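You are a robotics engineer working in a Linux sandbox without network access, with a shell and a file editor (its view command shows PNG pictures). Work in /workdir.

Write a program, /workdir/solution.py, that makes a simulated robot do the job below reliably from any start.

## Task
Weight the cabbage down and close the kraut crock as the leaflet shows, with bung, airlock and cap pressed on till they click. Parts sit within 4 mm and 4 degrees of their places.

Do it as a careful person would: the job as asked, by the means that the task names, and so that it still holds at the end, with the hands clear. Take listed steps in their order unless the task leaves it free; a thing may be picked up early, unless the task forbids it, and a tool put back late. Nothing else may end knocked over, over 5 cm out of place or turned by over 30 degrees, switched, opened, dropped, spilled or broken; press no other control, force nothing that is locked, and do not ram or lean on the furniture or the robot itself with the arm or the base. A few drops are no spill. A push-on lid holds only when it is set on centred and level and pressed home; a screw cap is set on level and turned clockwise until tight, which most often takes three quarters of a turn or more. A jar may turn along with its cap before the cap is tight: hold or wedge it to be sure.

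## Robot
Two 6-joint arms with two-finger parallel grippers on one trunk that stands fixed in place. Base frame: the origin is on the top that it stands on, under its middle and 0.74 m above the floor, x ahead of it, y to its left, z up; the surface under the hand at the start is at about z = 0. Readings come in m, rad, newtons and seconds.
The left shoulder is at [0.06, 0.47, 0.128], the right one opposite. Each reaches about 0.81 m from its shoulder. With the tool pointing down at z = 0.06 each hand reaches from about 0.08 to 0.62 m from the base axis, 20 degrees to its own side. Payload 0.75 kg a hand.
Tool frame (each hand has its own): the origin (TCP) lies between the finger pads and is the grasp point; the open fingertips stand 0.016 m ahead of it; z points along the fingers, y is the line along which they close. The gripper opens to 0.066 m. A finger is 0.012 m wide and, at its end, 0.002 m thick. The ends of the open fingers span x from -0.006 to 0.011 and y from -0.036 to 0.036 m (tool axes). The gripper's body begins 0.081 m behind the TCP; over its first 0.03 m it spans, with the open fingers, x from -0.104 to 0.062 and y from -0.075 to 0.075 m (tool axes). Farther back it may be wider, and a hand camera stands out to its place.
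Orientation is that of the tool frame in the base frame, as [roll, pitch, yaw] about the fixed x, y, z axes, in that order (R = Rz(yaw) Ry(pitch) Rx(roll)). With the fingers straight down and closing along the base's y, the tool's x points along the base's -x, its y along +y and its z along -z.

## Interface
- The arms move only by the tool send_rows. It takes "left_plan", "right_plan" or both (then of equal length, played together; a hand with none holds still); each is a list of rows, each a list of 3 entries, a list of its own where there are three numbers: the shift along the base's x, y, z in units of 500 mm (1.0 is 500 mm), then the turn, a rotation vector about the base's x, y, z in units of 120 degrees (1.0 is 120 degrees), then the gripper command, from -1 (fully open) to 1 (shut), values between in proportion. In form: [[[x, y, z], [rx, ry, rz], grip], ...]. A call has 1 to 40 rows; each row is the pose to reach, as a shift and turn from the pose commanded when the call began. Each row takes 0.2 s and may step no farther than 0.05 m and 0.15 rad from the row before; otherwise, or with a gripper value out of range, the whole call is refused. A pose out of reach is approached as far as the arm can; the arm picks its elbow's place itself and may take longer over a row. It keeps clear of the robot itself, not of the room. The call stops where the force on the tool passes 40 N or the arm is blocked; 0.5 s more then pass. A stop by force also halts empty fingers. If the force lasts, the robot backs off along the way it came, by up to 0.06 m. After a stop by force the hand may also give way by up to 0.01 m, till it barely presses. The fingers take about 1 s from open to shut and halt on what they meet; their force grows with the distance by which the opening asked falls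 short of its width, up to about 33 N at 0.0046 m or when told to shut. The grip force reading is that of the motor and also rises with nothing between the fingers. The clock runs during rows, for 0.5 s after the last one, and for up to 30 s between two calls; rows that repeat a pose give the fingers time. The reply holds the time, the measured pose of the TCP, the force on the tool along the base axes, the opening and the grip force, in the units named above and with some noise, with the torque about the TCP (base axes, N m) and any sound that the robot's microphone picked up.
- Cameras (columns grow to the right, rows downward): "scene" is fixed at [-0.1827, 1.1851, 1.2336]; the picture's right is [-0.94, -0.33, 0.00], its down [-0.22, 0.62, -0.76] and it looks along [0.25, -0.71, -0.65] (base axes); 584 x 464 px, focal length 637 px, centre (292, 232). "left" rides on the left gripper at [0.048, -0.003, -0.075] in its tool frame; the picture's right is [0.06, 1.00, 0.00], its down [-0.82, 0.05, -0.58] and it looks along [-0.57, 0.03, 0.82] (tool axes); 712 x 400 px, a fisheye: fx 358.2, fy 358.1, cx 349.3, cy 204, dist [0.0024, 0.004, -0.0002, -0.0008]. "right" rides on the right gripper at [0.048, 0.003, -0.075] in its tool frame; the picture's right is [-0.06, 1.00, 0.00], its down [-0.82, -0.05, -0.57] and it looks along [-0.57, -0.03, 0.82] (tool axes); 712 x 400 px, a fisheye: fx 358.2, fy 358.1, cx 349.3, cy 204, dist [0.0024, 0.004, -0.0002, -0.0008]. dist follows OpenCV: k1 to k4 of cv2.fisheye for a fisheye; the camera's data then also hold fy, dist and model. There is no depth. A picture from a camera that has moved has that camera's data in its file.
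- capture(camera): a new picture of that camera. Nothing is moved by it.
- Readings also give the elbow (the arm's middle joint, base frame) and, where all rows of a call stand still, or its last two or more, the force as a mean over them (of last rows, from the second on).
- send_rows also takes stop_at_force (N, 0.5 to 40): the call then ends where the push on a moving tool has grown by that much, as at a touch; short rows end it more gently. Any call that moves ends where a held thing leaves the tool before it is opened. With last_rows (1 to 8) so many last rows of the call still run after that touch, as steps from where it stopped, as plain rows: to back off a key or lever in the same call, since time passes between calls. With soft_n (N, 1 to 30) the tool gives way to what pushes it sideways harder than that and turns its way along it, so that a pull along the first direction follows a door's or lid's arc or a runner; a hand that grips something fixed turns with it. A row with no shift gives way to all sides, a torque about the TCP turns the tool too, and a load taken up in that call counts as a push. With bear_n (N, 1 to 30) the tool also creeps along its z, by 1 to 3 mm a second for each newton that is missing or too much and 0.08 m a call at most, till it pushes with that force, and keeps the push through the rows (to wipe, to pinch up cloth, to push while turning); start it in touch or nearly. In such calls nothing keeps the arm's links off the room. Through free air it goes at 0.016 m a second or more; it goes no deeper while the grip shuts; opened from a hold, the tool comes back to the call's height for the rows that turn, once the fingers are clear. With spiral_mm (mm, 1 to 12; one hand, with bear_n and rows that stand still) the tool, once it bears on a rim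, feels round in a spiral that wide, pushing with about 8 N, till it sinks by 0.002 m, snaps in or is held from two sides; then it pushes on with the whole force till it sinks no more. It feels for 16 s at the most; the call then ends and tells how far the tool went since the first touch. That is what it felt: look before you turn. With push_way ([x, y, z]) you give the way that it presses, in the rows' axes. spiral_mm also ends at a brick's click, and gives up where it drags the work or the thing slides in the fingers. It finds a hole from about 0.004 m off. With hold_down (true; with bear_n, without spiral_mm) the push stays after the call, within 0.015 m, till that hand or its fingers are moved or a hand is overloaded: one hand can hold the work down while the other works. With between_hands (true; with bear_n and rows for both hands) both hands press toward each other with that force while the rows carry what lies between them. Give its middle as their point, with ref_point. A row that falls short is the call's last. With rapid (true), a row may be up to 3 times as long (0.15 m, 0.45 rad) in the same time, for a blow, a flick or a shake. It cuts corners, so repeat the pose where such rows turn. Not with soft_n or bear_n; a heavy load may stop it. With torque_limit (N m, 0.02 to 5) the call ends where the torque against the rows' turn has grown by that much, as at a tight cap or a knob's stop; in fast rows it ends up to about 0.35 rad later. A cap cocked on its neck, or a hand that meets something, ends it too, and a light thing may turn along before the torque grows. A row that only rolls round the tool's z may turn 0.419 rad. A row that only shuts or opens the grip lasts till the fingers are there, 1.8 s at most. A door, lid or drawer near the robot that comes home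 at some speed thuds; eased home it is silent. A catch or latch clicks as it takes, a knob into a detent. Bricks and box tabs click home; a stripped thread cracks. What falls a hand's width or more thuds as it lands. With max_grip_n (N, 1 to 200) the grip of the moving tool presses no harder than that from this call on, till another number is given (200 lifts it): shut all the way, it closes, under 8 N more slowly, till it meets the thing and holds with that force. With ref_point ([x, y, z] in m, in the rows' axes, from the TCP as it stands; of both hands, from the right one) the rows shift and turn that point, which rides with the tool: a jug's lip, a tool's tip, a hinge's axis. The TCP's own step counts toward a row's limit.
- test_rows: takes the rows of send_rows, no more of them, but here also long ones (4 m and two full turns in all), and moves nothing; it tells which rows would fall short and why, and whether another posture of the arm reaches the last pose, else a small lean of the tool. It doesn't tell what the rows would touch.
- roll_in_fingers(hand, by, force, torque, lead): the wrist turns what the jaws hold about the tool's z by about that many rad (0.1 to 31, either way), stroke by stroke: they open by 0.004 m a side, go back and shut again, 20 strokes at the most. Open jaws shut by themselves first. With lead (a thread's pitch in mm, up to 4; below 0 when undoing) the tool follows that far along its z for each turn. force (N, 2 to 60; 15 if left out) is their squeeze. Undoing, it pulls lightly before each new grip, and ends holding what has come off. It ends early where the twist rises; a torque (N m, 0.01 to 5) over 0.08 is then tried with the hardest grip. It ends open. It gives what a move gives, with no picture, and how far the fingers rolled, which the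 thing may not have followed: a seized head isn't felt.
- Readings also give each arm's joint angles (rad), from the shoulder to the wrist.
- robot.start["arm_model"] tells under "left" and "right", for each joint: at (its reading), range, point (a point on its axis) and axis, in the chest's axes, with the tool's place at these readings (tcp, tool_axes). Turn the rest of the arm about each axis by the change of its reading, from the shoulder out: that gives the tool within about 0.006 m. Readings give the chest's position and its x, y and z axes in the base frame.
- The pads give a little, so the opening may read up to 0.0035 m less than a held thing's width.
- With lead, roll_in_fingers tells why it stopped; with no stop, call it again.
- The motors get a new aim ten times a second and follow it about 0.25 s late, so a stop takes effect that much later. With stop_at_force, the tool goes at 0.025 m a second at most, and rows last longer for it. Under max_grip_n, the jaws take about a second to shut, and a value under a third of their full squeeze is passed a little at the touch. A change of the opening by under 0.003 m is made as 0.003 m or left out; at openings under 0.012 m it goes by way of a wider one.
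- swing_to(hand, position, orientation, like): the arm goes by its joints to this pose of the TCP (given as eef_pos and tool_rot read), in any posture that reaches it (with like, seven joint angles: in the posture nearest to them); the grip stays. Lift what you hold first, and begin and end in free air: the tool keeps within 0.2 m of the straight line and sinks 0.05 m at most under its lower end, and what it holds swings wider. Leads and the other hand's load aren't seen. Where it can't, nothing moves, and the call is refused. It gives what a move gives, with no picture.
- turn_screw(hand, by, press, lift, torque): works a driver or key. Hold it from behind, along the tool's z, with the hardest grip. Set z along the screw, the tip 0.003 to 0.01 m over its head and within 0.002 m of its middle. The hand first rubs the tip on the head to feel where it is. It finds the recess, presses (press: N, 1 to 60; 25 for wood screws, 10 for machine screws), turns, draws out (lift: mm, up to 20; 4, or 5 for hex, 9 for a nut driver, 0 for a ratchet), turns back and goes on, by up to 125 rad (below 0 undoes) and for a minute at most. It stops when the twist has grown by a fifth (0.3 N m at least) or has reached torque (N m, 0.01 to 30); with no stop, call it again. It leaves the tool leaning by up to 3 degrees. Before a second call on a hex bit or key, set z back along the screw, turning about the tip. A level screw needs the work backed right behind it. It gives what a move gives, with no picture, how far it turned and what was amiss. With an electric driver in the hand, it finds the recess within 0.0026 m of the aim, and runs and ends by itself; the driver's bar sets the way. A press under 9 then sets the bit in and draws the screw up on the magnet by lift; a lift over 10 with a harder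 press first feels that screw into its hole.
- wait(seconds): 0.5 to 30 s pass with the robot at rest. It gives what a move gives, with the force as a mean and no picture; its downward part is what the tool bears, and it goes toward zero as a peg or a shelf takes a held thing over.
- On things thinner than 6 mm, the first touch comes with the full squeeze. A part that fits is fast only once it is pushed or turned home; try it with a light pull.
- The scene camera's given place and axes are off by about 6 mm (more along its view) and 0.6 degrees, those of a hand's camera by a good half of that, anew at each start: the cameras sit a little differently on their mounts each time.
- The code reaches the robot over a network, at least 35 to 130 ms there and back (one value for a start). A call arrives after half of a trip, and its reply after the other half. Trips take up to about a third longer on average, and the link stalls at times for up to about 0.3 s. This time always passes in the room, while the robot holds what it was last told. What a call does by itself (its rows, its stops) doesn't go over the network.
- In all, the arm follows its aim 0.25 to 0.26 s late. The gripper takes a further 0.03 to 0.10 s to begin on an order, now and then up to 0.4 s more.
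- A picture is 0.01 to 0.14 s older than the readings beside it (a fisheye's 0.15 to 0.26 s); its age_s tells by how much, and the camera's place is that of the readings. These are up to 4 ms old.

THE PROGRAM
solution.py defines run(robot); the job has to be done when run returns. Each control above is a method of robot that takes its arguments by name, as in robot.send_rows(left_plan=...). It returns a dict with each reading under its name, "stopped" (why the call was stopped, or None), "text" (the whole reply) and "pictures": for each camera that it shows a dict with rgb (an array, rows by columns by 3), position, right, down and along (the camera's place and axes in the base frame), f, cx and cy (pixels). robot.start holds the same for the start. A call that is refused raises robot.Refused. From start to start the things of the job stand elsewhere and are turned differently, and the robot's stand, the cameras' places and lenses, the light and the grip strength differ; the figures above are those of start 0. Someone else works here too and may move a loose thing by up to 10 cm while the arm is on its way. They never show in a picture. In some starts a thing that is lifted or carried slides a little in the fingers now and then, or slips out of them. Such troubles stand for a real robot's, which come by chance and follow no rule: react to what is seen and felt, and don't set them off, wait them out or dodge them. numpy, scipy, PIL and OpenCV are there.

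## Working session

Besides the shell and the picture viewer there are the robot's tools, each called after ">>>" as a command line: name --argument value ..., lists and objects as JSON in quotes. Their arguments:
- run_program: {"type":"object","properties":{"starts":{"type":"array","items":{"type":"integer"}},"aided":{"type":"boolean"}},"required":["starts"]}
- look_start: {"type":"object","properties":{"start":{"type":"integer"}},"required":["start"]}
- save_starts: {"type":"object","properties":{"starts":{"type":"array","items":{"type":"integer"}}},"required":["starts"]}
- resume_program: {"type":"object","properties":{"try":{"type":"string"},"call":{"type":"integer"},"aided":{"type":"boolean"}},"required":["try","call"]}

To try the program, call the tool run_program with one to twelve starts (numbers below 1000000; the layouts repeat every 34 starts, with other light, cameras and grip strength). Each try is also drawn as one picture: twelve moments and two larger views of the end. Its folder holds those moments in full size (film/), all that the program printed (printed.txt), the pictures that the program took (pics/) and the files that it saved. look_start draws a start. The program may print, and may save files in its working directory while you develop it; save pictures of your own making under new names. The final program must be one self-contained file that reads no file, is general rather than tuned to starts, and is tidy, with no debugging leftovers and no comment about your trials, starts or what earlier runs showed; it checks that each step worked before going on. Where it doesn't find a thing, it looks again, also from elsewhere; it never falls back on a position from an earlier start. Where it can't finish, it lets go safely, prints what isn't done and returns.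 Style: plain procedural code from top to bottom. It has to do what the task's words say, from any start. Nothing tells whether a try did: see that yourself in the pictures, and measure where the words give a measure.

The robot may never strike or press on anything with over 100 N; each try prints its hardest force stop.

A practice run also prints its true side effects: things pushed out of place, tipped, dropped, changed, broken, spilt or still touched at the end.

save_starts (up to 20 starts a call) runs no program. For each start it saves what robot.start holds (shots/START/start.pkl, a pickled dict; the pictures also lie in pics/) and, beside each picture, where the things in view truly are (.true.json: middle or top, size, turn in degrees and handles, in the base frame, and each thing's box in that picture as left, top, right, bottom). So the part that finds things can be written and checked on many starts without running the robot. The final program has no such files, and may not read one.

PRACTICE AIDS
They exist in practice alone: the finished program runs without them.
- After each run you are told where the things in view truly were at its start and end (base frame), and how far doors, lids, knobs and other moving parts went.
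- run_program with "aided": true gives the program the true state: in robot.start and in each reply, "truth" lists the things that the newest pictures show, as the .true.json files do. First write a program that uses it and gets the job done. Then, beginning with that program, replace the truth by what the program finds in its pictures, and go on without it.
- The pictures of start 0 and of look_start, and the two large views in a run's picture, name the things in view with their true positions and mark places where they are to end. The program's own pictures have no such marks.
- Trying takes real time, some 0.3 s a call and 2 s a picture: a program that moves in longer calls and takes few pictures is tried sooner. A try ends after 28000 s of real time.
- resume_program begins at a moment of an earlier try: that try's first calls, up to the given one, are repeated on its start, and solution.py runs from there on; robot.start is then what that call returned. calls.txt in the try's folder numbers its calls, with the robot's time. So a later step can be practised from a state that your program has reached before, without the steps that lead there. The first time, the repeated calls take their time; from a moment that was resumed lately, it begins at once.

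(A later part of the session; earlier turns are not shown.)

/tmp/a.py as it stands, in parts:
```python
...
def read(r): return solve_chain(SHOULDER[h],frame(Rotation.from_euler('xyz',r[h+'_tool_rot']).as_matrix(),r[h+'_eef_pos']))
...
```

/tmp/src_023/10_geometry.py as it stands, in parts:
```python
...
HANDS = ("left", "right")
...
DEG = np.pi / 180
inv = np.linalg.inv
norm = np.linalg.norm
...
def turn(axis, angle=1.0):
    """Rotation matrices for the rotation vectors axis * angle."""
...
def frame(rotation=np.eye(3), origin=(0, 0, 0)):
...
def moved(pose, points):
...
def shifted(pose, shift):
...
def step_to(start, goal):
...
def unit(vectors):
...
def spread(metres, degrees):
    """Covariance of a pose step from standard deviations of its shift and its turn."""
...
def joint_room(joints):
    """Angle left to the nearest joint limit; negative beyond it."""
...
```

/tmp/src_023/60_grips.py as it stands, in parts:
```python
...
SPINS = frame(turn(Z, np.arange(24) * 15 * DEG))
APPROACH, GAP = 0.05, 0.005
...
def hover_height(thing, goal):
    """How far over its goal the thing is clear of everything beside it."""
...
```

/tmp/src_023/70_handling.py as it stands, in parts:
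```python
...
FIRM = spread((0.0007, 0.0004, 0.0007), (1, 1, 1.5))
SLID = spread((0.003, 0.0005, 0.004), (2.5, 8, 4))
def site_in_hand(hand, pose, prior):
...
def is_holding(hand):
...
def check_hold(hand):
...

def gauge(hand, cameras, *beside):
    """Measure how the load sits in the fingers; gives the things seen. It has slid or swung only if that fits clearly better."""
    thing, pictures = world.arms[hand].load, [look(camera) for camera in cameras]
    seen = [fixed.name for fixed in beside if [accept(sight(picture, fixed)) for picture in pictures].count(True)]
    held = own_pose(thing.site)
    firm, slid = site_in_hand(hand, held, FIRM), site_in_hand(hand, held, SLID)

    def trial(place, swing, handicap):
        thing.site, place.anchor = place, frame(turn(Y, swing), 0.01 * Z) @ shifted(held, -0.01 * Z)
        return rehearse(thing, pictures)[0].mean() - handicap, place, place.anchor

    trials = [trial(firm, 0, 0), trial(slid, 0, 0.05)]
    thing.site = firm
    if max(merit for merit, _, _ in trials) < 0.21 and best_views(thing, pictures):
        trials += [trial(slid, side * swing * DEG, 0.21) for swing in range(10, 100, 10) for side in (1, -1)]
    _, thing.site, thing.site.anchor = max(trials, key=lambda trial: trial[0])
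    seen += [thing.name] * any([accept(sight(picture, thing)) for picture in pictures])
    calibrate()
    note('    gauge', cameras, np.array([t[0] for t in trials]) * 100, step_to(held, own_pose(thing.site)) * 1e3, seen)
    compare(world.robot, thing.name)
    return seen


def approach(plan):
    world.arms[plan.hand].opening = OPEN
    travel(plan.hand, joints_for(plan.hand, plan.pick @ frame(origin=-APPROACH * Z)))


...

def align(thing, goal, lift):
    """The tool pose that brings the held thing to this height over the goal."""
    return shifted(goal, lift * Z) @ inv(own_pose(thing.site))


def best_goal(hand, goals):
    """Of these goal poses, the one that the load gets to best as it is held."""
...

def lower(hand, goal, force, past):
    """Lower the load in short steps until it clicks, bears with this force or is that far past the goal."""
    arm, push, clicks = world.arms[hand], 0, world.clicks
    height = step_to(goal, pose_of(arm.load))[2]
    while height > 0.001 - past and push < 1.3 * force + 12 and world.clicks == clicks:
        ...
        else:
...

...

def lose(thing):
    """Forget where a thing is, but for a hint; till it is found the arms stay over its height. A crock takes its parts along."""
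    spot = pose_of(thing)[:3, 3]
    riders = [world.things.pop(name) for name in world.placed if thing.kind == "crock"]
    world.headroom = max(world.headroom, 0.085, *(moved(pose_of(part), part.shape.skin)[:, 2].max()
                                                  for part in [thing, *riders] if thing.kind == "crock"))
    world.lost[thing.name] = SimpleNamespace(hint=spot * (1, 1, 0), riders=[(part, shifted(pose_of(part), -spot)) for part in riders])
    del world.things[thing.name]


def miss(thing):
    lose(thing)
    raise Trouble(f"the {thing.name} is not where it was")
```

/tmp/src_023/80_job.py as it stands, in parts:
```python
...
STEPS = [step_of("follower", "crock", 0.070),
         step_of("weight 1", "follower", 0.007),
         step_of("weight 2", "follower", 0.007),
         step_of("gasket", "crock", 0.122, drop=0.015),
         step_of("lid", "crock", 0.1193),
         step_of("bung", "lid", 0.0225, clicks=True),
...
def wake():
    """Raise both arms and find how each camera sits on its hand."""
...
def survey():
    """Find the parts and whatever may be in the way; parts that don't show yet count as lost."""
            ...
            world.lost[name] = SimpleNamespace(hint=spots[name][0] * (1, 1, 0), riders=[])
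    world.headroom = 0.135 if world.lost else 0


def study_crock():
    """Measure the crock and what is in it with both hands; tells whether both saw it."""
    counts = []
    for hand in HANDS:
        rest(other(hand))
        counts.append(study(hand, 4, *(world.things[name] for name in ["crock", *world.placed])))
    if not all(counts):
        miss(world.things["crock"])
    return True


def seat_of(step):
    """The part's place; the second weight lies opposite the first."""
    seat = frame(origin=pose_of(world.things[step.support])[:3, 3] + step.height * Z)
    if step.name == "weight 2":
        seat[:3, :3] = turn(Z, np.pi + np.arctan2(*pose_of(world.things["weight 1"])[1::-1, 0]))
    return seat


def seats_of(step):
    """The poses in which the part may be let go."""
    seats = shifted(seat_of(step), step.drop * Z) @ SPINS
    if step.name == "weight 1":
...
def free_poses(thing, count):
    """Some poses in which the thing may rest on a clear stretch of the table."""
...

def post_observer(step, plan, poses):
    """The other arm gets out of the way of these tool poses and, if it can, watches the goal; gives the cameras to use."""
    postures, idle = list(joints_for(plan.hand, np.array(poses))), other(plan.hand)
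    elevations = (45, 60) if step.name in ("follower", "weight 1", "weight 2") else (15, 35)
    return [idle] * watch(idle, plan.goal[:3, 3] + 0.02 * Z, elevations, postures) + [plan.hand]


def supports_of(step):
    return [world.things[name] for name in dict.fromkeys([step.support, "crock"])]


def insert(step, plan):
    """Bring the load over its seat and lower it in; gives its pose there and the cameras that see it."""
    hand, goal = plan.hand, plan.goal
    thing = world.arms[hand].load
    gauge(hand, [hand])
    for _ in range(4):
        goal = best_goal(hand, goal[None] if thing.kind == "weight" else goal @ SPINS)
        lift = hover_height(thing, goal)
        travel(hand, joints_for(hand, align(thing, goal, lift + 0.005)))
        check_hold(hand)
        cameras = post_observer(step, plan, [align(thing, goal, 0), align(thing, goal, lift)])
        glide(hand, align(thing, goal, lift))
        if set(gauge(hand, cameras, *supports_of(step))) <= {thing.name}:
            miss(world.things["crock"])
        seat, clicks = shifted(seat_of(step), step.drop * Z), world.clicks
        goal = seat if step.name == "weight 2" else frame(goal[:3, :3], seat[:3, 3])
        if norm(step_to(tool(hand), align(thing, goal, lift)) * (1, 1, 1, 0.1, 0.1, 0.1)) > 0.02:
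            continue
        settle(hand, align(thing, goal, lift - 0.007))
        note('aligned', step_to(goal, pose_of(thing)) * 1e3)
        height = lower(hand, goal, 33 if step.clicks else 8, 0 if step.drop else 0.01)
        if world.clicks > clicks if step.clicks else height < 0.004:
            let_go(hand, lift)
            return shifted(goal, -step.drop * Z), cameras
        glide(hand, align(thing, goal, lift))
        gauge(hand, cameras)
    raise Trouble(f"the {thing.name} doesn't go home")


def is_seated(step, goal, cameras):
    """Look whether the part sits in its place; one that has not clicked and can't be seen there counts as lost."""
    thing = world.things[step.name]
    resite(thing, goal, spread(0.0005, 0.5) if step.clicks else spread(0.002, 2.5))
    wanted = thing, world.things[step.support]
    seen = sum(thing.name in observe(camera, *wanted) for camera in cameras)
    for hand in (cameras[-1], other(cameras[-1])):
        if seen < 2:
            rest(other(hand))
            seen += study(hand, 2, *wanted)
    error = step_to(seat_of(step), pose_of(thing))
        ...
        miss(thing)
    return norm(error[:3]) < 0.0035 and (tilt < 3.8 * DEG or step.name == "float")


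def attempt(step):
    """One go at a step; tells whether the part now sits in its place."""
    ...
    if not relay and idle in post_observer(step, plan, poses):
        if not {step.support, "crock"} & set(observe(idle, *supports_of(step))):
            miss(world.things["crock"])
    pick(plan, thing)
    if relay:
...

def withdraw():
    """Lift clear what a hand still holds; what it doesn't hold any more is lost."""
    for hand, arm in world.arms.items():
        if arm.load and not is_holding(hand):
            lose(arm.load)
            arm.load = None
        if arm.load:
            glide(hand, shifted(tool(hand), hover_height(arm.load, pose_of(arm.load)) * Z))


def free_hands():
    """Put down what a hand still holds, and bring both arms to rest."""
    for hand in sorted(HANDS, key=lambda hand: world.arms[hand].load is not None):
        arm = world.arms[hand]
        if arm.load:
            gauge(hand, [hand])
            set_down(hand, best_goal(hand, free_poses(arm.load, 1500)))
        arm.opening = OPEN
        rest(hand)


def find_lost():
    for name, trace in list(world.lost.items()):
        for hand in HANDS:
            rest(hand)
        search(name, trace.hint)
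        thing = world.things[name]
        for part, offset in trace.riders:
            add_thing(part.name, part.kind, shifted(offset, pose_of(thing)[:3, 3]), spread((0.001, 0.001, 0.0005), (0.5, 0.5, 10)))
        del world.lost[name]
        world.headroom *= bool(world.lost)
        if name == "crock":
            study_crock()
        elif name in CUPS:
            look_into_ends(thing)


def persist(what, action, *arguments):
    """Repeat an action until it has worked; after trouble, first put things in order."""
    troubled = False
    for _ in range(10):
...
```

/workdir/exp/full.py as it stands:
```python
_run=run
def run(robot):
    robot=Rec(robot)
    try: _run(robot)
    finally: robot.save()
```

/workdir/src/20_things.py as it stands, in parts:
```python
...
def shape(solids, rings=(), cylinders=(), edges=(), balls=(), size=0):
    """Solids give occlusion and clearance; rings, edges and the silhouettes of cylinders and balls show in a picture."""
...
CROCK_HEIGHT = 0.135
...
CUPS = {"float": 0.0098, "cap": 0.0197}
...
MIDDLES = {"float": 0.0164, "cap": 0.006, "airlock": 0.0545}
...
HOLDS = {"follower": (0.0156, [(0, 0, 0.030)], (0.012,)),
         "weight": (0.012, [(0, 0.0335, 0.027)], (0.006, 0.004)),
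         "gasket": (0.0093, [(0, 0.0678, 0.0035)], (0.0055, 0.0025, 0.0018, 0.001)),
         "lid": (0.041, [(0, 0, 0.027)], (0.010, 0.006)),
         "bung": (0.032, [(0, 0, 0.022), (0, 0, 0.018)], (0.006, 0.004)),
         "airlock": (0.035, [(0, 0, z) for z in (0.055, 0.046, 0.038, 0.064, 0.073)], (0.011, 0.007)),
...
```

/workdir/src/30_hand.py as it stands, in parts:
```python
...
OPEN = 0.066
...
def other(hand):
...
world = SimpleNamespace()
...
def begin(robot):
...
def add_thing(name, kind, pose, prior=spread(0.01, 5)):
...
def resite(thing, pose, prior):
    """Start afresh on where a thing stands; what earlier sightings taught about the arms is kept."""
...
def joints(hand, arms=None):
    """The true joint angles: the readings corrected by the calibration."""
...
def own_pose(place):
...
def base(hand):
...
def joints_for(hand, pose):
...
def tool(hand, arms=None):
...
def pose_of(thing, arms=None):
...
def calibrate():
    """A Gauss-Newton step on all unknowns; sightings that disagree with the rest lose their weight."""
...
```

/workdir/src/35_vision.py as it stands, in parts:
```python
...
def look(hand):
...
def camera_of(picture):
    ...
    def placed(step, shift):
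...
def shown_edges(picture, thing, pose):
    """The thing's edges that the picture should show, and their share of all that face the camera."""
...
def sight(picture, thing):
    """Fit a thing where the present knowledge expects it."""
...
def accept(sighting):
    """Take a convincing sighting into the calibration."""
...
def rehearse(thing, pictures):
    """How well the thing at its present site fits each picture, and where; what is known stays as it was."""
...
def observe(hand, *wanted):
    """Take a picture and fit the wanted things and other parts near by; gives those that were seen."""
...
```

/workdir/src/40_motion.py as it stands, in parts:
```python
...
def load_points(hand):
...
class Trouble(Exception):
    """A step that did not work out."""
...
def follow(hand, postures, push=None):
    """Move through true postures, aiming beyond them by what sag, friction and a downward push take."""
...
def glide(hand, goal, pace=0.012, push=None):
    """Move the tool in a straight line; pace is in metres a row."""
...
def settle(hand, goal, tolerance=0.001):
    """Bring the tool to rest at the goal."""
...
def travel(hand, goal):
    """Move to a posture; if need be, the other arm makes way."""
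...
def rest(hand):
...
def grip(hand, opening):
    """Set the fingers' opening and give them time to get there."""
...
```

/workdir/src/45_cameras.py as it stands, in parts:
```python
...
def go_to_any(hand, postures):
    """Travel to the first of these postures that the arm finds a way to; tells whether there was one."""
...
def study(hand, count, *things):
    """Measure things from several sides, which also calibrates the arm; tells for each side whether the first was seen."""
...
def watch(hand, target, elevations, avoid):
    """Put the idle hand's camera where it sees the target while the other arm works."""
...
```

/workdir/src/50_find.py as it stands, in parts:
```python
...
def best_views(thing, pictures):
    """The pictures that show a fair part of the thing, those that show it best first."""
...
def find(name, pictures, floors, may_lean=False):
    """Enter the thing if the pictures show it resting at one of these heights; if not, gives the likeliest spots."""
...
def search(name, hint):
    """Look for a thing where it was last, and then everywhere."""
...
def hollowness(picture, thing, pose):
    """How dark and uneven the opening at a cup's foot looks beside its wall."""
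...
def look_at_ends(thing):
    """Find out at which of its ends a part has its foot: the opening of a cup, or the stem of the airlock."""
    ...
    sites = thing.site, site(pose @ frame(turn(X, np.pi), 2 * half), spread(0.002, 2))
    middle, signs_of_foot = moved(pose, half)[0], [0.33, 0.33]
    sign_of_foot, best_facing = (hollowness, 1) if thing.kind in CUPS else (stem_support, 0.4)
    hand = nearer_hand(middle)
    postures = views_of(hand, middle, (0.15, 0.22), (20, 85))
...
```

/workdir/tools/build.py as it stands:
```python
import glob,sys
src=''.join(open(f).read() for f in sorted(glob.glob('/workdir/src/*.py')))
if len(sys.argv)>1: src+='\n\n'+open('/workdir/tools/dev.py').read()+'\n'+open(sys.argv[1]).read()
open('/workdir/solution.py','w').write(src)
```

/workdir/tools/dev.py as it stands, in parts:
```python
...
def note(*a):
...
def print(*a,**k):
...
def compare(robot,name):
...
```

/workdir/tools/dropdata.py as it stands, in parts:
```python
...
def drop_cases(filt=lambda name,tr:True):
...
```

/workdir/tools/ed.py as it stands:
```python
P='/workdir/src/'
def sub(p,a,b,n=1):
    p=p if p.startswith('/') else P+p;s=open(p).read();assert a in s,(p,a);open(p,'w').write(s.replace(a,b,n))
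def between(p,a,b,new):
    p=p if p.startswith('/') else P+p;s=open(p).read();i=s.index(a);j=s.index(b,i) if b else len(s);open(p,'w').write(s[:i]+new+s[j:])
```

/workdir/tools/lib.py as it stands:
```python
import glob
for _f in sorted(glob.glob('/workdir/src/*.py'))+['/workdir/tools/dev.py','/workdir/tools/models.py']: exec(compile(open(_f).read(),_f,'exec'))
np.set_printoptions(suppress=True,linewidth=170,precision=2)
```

```bash
cd /workdir && cat > /tmp/e2.py <<'EOF'
exec(open('/workdir/tools/ed.py').read())
between('70_handling.py','def gauge(','def approach','''def gauge(hand, pictures):
    """Measure how the load sits in the fingers; it has slid only if that fits the pictures clearly better."""
    thing = world.arms[hand].load
    held, merits = own_pose(thing.site), []
    sites = site_in_hand(hand, held, FIRM), site_in_hand(hand, held, SLID)
    for thing.site in sites:
        merits.append(rehearse(thing, pictures)[0].mean())
    thing.site = sites[int(merits[1] > merits[0] + 0.05)]
    for picture in pictures:
        accept(sight(picture, thing))
    calibrate()
    note('    gauge', [p.hand for p in pictures], np.array(merits) * 100, step_to(held, own_pose(thing.site)) * 1e3)
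    compare(world.robot, thing.name)


''')
sub('70_handling.py','''def align(thing''','''def climb(hand):
    """Take the load up over the crock's height before it goes across."""
    pose = tool(hand)
    up = max(CROCK_HEIGHT + 0.02 - moved(pose, load_points(hand))[:, 2].min(), 0) * Z
    inward = unit((base(hand)[:3, 3] - pose[:3, 3]) * (1, 1, 0))
    postures = joints_for(hand, shifted(pose, up + np.array([0, 0.04, -0.04, 0.08])[:, None] * inward))
    go_to_any(hand, postures[joint_room(postures) > 0])
    check_hold(hand)


def align(thing''')
between('70_handling.py','def lower(','def lose(','''def lower(hand, goal, press=False):
    """Lower the load in short steps till it is there or held up, or press it on till it clicks; gives the height left."""
    arm, push, clicks = world.arms[hand], 0, world.clicks
    height = step_to(goal, pose_of(arm.load))[2]
    while height > (-0.009 if press else 0.001) and push < (55 if press else 20) and world.clicks == clicks:
        aim = height - 0.0025 if press else max(height - 0.004, 0)
        follow(hand, [joints_for(hand, align(arm.load, goal, aim))] * 2, push or None)
        before, height = height, step_to(goal, pose_of(arm.load))[2]
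        note('      lower', push, step_to(goal, pose_of(arm.load)) * 1e3, arm.force, arm.width, world.clicks - clicks)
        check_hold(hand)
        if before - height > 0.001:
            push = max(push - 2, 0)
        elif (height < 0.003 and not press) or (push and arm.force[2] > (33 if press and height < 0.006 else 10)):
            break
        else:
            push += 3
    return height


def let_go(hand, lift):
    """Stop pressing, open the fingers as far as there is room, and draw them off upward."""
    arm = world.arms[hand]
    thing = arm.load
    glide(hand, tool(hand), push=0)
    resite(thing, pose_of(thing), spread(0.002, 2))
    arm.load = None
    grip(hand, min(max(HOLDS[thing.kind][0], arm.width) + 1.6 * GAP, OPEN))
    note('      opened', arm.opening, arm.width, arm.squeeze)
    if arm.width < arm.opening - 0.004:
        grip(hand, max(arm.width - 0.001, 0))
    glide(hand, shifted(tool(hand), max(lift, 0.03) * Z))
    grip(hand, OPEN)


def set_down(hand, goal):
    """Put the load on the table and measure how it came to rest."""
    thing = world.arms[hand].load
    travel(hand, joints_for(hand, align(thing, goal, 0.03)))
    check_hold(hand)
    gauge(hand, [look(hand)])
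    settle(hand, align(thing, goal, 0.008), 0.002)
    lower(hand, goal)
    let_go(hand, 0.04)
    resite(thing, goal, spread((0.003, 0.003, 0.0005), (1, 1, 4)))
    if thing.name not in observe(hand, thing) or not any(study(hand, 1, thing)):
        lose(thing)


''')
between('70_handling.py','def lose(','def miss(','''def lose(thing):
    """Forget where a thing is, but for a hint; till it is found the arms stay over its height. A crock takes its parts along."""
    spot, riders = pose_of(thing)[:3, 3], []
    world.headroom = max(world.headroom, 0.085)
    if thing.kind == "crock":
        riders, world.studied = [world.things.pop(name) for name in world.placed], False
        world.headroom = max(CROCK_HEIGHT, *(moved(pose_of(part), part.shape.skin)[:, 2].max() for part in [thing, *riders]))
    world.lost[thing.name] = SimpleNamespace(hint=spot * (1, 1, 0), riders=[(part, shifted(pose_of(part), -spot)) for part in riders])
    del world.things[thing.name]


''')
# ---- job
sub('80_job.py','world.headroom = 0.135 if world.lost else 0','world.headroom = CROCK_HEIGHT')
between('80_job.py','def study_crock','def seats_of','''def study_crock():
    """Measure the crock and what is in it with both hands, which stay over its height meanwhile."""
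    things = [world.things[name] for name in ["crock", *world.placed]]
    world.headroom = CROCK_HEIGHT
    for hand in HANDS:
        rest(other(hand))
        if not any(study(hand, 4, *things)[-1:]) and not any(study(hand, 1, *things)):
            miss(things[0])
    world.headroom, world.studied = 0, True


def seat_of(step):
    """The part's place; the weights go between the follower's knob and the crock's wall, the second opposite the first."""
    seat = frame(origin=pose_of(world.things[step.support])[:3, 3] + step.height * Z)
    if step.support == "follower":
        seat[:2, 3] = (seat[:2, 3] + pose_of(world.things["crock"])[:2, 3]) / 2
    if step.name == "weight 2":
        seat[:3, :3] = turn(Z, np.pi + np.arctan2(*pose_of(world.things["weight 1"])[1::-1, 0]))
    return seat


''')
between('80_job.py','def post_observer','def is_seated','''def post_observer(step, plan, poses):
    """The other arm gets out of the way of these tool poses and, if it can, watches the goal; gives the cameras to use."""
    postures, idle = list(joints_for(plan.hand, np.array(poses))), other(plan.hand)
    elevations = (45, 60) if step.name in ("follower", "weight 1", "weight 2") else (15, 35)
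    return [idle] * watch(idle, plan.goal[:3, 3] + 0.02 * Z, elevations, postures) + [plan.hand]


def measure_support(step, pictures):
    """Measure what the part is to sit on; if that ought to show and doesn't, the crock has been moved."""
    crock = world.things["crock"]
    seen = [accept(sight(picture, world.things[name])) for name in dict.fromkeys([step.support, "crock"]) for picture in pictures]
    calibrate()
    note('    support', seen)
    if not any(seen) and best_views(crock, pictures):
        miss(crock)


def insert(step, plan):
    """Bring the load over its seat and lower it in; gives its pose there and the cameras that see it."""
    hand, goal = plan.hand, plan.goal
    thing = world.arms[hand].load
    climb(hand)
    gauge(hand, [look(hand)])
    for _ in range(4):
        goal = best_goal(hand, goal[None] if thing.kind == "weight" else goal @ SPINS)
        lift = hover_height(thing, goal)
        travel(hand, joints_for(hand, align(thing, goal, lift + 0.005)))
        check_hold(hand)
        cameras = post_observer(step, plan, [align(thing, goal, 0), align(thing, goal, lift)])
        glide(hand, align(thing, goal, lift))
        check_hold(hand)
        pictures = [look(camera) for camera in cameras]
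        measure_support(step, pictures)
        gauge(hand, pictures)
        seat, clicks = shifted(seat_of(step), step.drop * Z), world.clicks
        goal = seat if step.name == "weight 2" else frame(goal[:3, :3], seat[:3, 3])
        if norm(step_to(tool(hand), align(thing, goal, lift)) * (1, 1, 1, 0.1, 0.1, 0.1)) > 0.02:
            continue
        settle(hand, align(thing, goal, lift - 0.007))
        note('aligned', step_to(goal, pose_of(thing)) * 1e3)
        height = lower(hand, goal, step.clicks)
        if step.drop and height < -0.002:
            settle(hand, align(thing, goal, 0.001))
        if world.clicks > clicks if step.clicks else height < 0.004:
            let_go(hand, lift)
            return shifted(goal, -step.drop * Z), cameras
        glide(hand, align(thing, goal, lift))
        gauge(hand, [look(camera) for camera in cameras])
    raise Trouble(f"the {thing.name} doesn't go home")


''')
sub('80_job.py','seen += study(hand, 2, *wanted)','seen += sum(study(hand, 2, *wanted))')
sub('80_job.py','''    return norm(error[:3]) < 0.0035 and (tilt < 3.8 * DEG or step.name == "float")
''','''    if step.name == "float":
        return abs(error[2]) < 0.004
    return norm(error[:3]) < 0.003 and tilt < 3.5 * DEG
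''')
sub('80_job.py','''    thing = world.things[step.name]
    plan, relay = choose_plan''','''    thing = world.things[step.name]
    if not world.studied:
        study_crock()
    if thing.kind in MIDDLES:
        look_at_ends(thing)
    plan, relay = choose_plan''')
sub('80_job.py','''        if not {step.support, "crock"} & set(observe(idle, *supports_of(step))):
            miss(world.things["crock"])
''','''        measure_support(step, [look(idle)])
''')
between('80_job.py','def withdraw',None,'''def withdraw():
    """Lift clear what a hand still holds; what it doesn't hold any more is lost."""
    for hand, arm in world.arms.items():
        if arm.load and is_holding(hand):
            glide(hand, shifted(tool(hand), hover_height(arm.load, pose_of(arm.load)) * Z))
        elif arm.load:
            lose(arm.load)
            let_go(hand, 0)


def free_hands():
    """Put down what a hand still holds, and bring both arms to rest."""
    for hand in sorted(HANDS, key=lambda hand: world.arms[hand].load is not None):
        arm = world.arms[hand]
        if arm.load:
            gauge(hand, [look(hand)])
            set_down(hand, best_goal(hand, free_poses(arm.load, 1500)))
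        rest(hand)
        grip(hand, OPEN)


def find_lost():
    for name, trace in list(world.lost.items()):
        for hand, arm in world.arms.items():
            rest(hand)
            if not arm.load:
                grip(hand, OPEN)
        search(name, trace.hint)
        spot = pose_of(world.things[name])[:3, 3]
        for part, offset in trace.riders:
            add_thing(part.name, part.kind, shifted(offset, spot), spread((0.001, 0.001, 0.0005), (0.5, 0.5, 10)))
        del world.lost[name]
    world.headroom = 0


def persist(step):
    """Attempt a step until it has worked; after trouble, first put things in order."""
    troubled = False
    for _ in range(10):
        try:
            withdraw()
            find_lost()
            if troubled:
                free_hands()
            troubled = False
            if not world.lost and attempt(step):
                return
        except (Trouble, world.robot.Refused) as trouble:
            print(f"Placing the {step.name}: {trouble}.")
            troubled = True
            for hand, arm in world.arms.items():
                arm.mishaps = np.vstack([arm.mishaps, joints(hand)])
    raise Trouble(f"the {step.name} can't be placed")


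def run(robot):
    begin(robot)
    try:
        wake()
        survey()
        for step in STEPS:
            persist(step)
            world.placed.append(step.name)
    except (Trouble, robot.Refused) as trouble:
        print(f"Stopped: {trouble}. Not done: {', '.join(step.name for step in STEPS[len(world.placed):])}.")
    try:
        withdraw()
        free_hands()
    except (Trouble, robot.Refused) as trouble:
        print(f"The arms are not at rest: {trouble}.")
''')
EOF
python /tmp/e2.py && python tools/build.py exp/full.py && python tools/lint.py; cat tools/dropdata.py; cat tools/plan1.py
```

```text
unused local ys corners
unused local zs corners
unused local count outline
unused local count flanks
unused local width finger_corners
unused local side finger_corners
unused local width finger_solids
unused local xx develop
unused local xy develop
unused local yy develop
unused local steep develop
unused local apart_from in_view
unused local edginess likely_poses
unused local eye observe
unused local tips leg_is_free
unused local inward exits
unused local level_poses candidates
unused local pose section_of
unused local merits_at scan
unused local pictures peek
unused local depths grips_of
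unused local fingers grips_of
unused local palm grips_of
unused local grips placing_costs
unused local costs placing_costs
unused local lift placing_costs
unused local kinds truth_now
unused globals ['aided_refind', 'aided_survey', 'os']
long lines [765, 1155, 1176, 1501, 1718, 1719, 1806, 1828, 1834, 1849, 1862, 1869, 1875, 1882] lines 1888
import glob
def drop_cases(filt=lambda name,tr:True):
    for d in sorted(glob.glob('/workdir/runs/022_*')):
        L=None
        for f in sorted(glob.glob(d+'/drop_*.pkl'),key=lambda f:int(f.split('_')[-1][:-4])):
            w,name,hint,ps,idx,tr=pickle.load(open(f,'rb'))
            if not tr or not filt(name,tr): continue
            L=L or pickle.load(open(d+'/rec.pkl','rb'));vars(world).update(w);world.robot=None
            for t in world.things.values(): t.shape=SHAPES[t.kind]
            keep=world.arms;world.arms={};pics=[]
            for (h,arms),i in zip(ps,idx): p=develop(h,L[i][2]['pictures'][h]);p.arms=arms;pics.append(p)
            world.arms=keep
            yield d[-3:]+':'+f.split('_')[-1][:-4],name,hint,pics,tr
exec(open('/workdir/tools/lib.py').read())
import json,time,sys
def all_truths():
    f='/tmp/truths.pkl'
    if os.path.exists(f): return pickle.load(open(f,'rb'))
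    D={s:truth_things([json.load(open(f))['things'] for f in glob.glob(f'/workdir/shots/{s}/pics/*.true.json')]) for s in range(34)}
    for r in glob.glob('/workdir/runs/01[67]_start*/rec.pkl'):
        D[int(r.split('start')[1].split('/')[0])%34]=truth_things([x['truth'] for _,_,x,_ in pickle.load(open(r,'rb')) if 'truth' in x])
    pickle.dump(D,open(f,'wb'));return D
def layout(s):
    begin(SimpleNamespace(start=pickle.load(open(f'/workdir/shots/{s}/start.pkl','rb'))));world.headroom=0
    for n,(k,T) in all_truths()[s].items():
        if k=='bung' and s==30: T=frame(turn(Y,np.pi),T[:3,3]+0.0278*Z)
        if k=='bung' and s==29: T=shifted(frame(turn(Z,-114*DEG))@[p for p in resting_poses('bung',0) if abs(p[2,2]-np.cos(70*DEG))<.01][0],T[:3,3])
        add_thing(n[:-1]+' '+n[-1] if n[-1] in '12' else n,k,T)
    for h in HANDS: world.arms[h].read=REST.copy()
    return world.things
if __name__=='__main__':
  for s in eval(sys.argv[1]):
    T=layout(s);o=f'{s:2d} ';t0=time.time()
    for step in STEPS:
        n=step.name
        if n in T and 'weight 2' in T:
            t=T[n];o+=n[:3]+' '
            for k in range(4):
                try: p,relay=choose_plan(t,seats_of(step))
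                except Trouble: o+='FAIL ';resite(t,seat_of(step),spread(.001,1));break
                o+=f"{p.hand[0]}{p.cost:.0f}/{angle_between(p.pick[:3,2],-Z)/DEG:.0f}/{angle_between(p.place[:3,2],-Z)/DEG:.0f}{'R' if relay else ''} "
                resite(t,shifted(p.goal,-step.drop*Z*(not relay)),spread(.001,1))
                if not relay: break
        else: o+=n[:3]+' --- ';add_thing(n,n.rstrip(' 12'),seat_of(step))
    print(o,round(time.time()-t0),flush=True)
```

```bash
cd /workdir && export OMP_NUM_THREADS=1 OPENBLAS_NUM_THREADS=1 && timeout 500 python tools/ctl.py
```

```text
1.0 settle calls 1.6 xy [0.5 1.  1. ] z [0.6 1.6 1.9] | lower xy [0.5 1.3 2.1] z [-4.7 -2.2 -0.1  1.8  3.6]
0.8 settle calls 2.0 xy [0.5 1.  1.3] z [0.6 2.  4.7] | lower xy [0.5 1.2 1.5] z [-4.7 -3.1 -0.2  2.5  3.4]
1.6 settle calls 1.2 xy [0.5 0.8 1. ] z [0.5 1.3 1.7] | lower xy [0.5 1.1 1.7] z [-2.8 -1.2 -0.   1.2  2.4]
1.9 settle calls 1.3 xy [0.5 0.8 0.8] z [0.4 1.2 1.6] | lower xy [0.5 1.  1.6] z [-2.2 -0.9  0.   0.9  1.8]
2.0 settle calls 1.3 xy [0.5 0.9 0.9] z [0.3 1.2 1.6] | lower xy [0.6 1.5 2.4] z [-1.4 -0.8  0.   0.9  1.6]
```

```bash
cd /workdir && export OMP_NUM_THREADS=1 OPENBLAS_NUM_THREADS=1 && cat > /tmp/e3.py <<'EOF'
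exec(open('/workdir/tools/ed.py').read())
sub('70_handling.py','''    glide(hand, tool(hand), push=0)
    resite(thing, pose_of(thing), spread(0.002, 2))
    arm.load = None
''','''    resite(thing, pose_of(thing), spread(0.002, 2))
    arm.load = None
    glide(hand, tool(hand), push=0)
''')
EOF
python /tmp/e3.py; cat > tools/ends.py <<'EOF'
exec(open('/workdir/tools/lib.py').read());exec(open('/workdir/tools/dropdata.py').read())
import sys
part=int(sys.argv[1]);k=0
for tag,name,hint,pics,tr in drop_cases(lambda n,tr:n in('float','cap')):
    k+=1
    if k%2!=part: continue
    if find(name,pics,[0]): print(tag,name,'missed');continue
    t=world.things[name];o=[]
    for e,end in enumerate((np.eye(4),frame(turn(X,np.pi),2*MIDDLES[name]*Z))):
        for p in pics:
            P=inv(camera_of(p))@pose_of(t)@end;fac=unit(P[:3,3])@P[:3,2]
            if fac>0.3 and shown_edges(p,t,inv(camera_of(p))@pose_of(t))[1]>.7:
                s=sight(p,t);o.append('%d:%.2f@%.1f'%(e,hollowness(p,t,s.found@end),fac))
    print(tag,name,tr['tilt'],' '.join(o),flush=True)
EOF
(timeout 550 python tools/ends.py 0 > /tmp/o0 2>&1 & timeout 550 python tools/ends.py 1 > /tmp/o1 2>&1; wait); cat /tmp/o0 /tmp/o1 | sort -k2,2 -k3,3n
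```

```text
187:208 cap 0 1:-0.03@0.8 1:-0.03@1.0 1:-0.06@0.9 1:-0.02@1.0
188:198 cap 0 1:-0.03@0.8 1:-0.02@0.9 1:-0.08@0.7 1:-0.02@0.9
188:329 cap 0 1:-0.07@0.8 1:-0.03@0.8 1:-0.07@0.7 1:-0.08@0.8
188:402 cap 0 1:-0.06@0.8 1:-0.03@0.9 1:-0.06@0.8 1:-0.07@0.8
190:209 cap 0 1:-0.05@0.9 1:-0.02@0.9 1:-0.07@0.8 1:-0.05@0.8
190:340 cap 0 1:-0.06@0.9 1:-0.05@1.0 1:-0.08@0.7 1:-0.08@0.9
190:417 cap 0 1:-0.08@0.8 1:-0.04@1.0 1:-0.09@0.9 1:-0.07@0.9
191:214 cap 0 1:-0.04@0.8 1:0.01@1.0 1:-0.01@0.9 1:-0.03@0.8
191:328 cap 0 1:-0.02@0.9 1:0.01@1.0 1:0.01@0.9 1:-0.05@0.8
191:404 cap 0 1:-0.05@0.8 1:-0.02@1.0 1:0.00@0.9 1:-0.05@0.7
192:210 cap 0 1:-0.08@0.7 1:-0.05@0.8 1:-0.07@0.8 1:-0.04@0.8
192:342 cap 0 1:-0.02@0.9 1:-0.03@0.9 1:-0.04@0.8 1:-0.07@0.8
192:422 cap 0 1:-0.04@0.9 1:-0.02@0.9 1:-0.08@0.7 1:-0.02@0.8
193:212 cap 0 1:-0.05@0.8 1:-0.03@0.8 1:-0.02@0.9 1:-0.04@0.9
193:340 cap 0 1:-0.02@0.9 1:-0.02@0.8 1:-0.05@0.8 1:-0.04@0.8
194:212 cap 0 1:-0.03@0.9 1:-0.03@1.0 1:-0.07@0.8 1:-0.09@0.8
194:339 cap 0 1:-0.03@0.9 1:-0.01@1.0 1:-0.04@0.9 1:-0.08@0.7
194:417 cap 0 1:-0.03@0.8 1:-0.06@0.9 1:-0.04@0.9 1:-0.08@0.7
195:193 cap 0 1:-0.08@0.8 1:-0.10@0.8 1:-0.05@0.9 1:-0.06@0.8
195:318 cap 0 1:-0.06@0.9 1:-0.05@0.9 1:-0.05@0.8 1:-0.07@0.9
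195:395 cap missed
193:411 cap 180 1:0.76@0.9 1:0.68@0.8 1:1.23@0.9 1:1.29@0.8
187:233 float 0 1:-0.13@0.7 1:-0.15@0.9 1:-0.15@0.8 1:-0.13@0.7
190:238 float 0 1:-0.08@0.8 1:-0.12@0.7 1:-0.14@0.9 1:-0.11@0.9
190:365 float 0 1:-0.13@0.8 1:-0.11@0.9 1:-0.12@0.8 1:-0.12@0.9
190:441 float 0 1:-0.05@0.8 1:-0.08@0.9 1:-0.11@0.8 1:-0.10@0.8
191:238 float 0 1:-0.10@0.9 1:-0.10@0.8 1:-0.10@0.7 1:-0.14@0.7
191:353 float 0 1:-0.02@0.7 1:-0.07@0.9 1:-0.09@0.7 1:-0.12@0.9
191:429 float 0 1:-0.12@0.8 1:-0.11@0.8 1:-0.08@0.8 1:-0.08@0.8
192:238 float 0 1:-0.08@0.8 1:-0.13@0.7 1:-0.09@0.7 1:-0.07@0.8
193:366 float 0 1:-0.15@0.6 1:-0.12@0.6 1:-0.10@1.0 1:-0.10@0.8
193:437 float 0 1:-0.09@0.9 1:-0.12@0.8 1:-0.10@0.8 1:-0.11@0.9
194:237 float 0 1:-0.13@0.8 1:-0.15@0.8 1:-0.12@0.9 1:-0.17@0.9
195:216 float 0 1:-0.13@0.8 1:-0.05@0.8 1:-0.14@0.8 1:-0.12@0.9
188:353 float 89 0:0.58@0.4 0:1.30@0.3
188:418 float 89 0:0.35@0.4 0:0.36@0.6
193:235 float 89 0:0.32@0.5 0:0.40@0.5
195:343 float 89 1:0.44@0.5 1:0.49@0.3
188:224 float 90 0:0.59@0.6 0:0.41@0.4
192:368 float 90 1:0.74@0.3 1:0.57@0.4
192:447 float 90 0:0.55@0.5 0:0.48@0.4
194:362 float 90 0:0.91@0.5 0:1.15@0.4 1:0.26@0.3 1:0.27@0.4
194:441 float 90 1:0.20@0.5 1:0.27@0.6
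195:420 float 90 1:1.44@0.4
```

```bash
cd /workdir && cat > /tmp/e4.py <<'EOF'
exec(open('/workdir/tools/ed.py').read())
sub('50_find.py','''    middle, signs_of_foot = moved(pose, half)[0], [0.33, 0.33]
    sign_of_foot, best_facing = (hollowness, 1) if thing.kind in CUPS else (stem_support, 0.4)
''','''    sign_of_foot, undecided, best_facing = (hollowness, 0.48, 1) if thing.kind in CUPS else (stem_support, 0.33, 0.4)
    middle, signs_of_foot = moved(pose, half)[0], [undecided] * 2
''')
EOF
python /tmp/e4.py && python tools/build.py exp/full.py && python tools/lint.py | grep -v "unused local"; df -h /workdir | tail -1; du -sh runs
```

```text
unused globals ['aided_refind', 'aided_survey', 'os']
long lines [765, 1155, 1176, 1501, 1718, 1719, 1806, 1828, 1834, 1849, 1862, 1869, 1875, 1882] lines 1888
/dev/vda        252G  8.9G   73G  11% /
7.4G	runs
```

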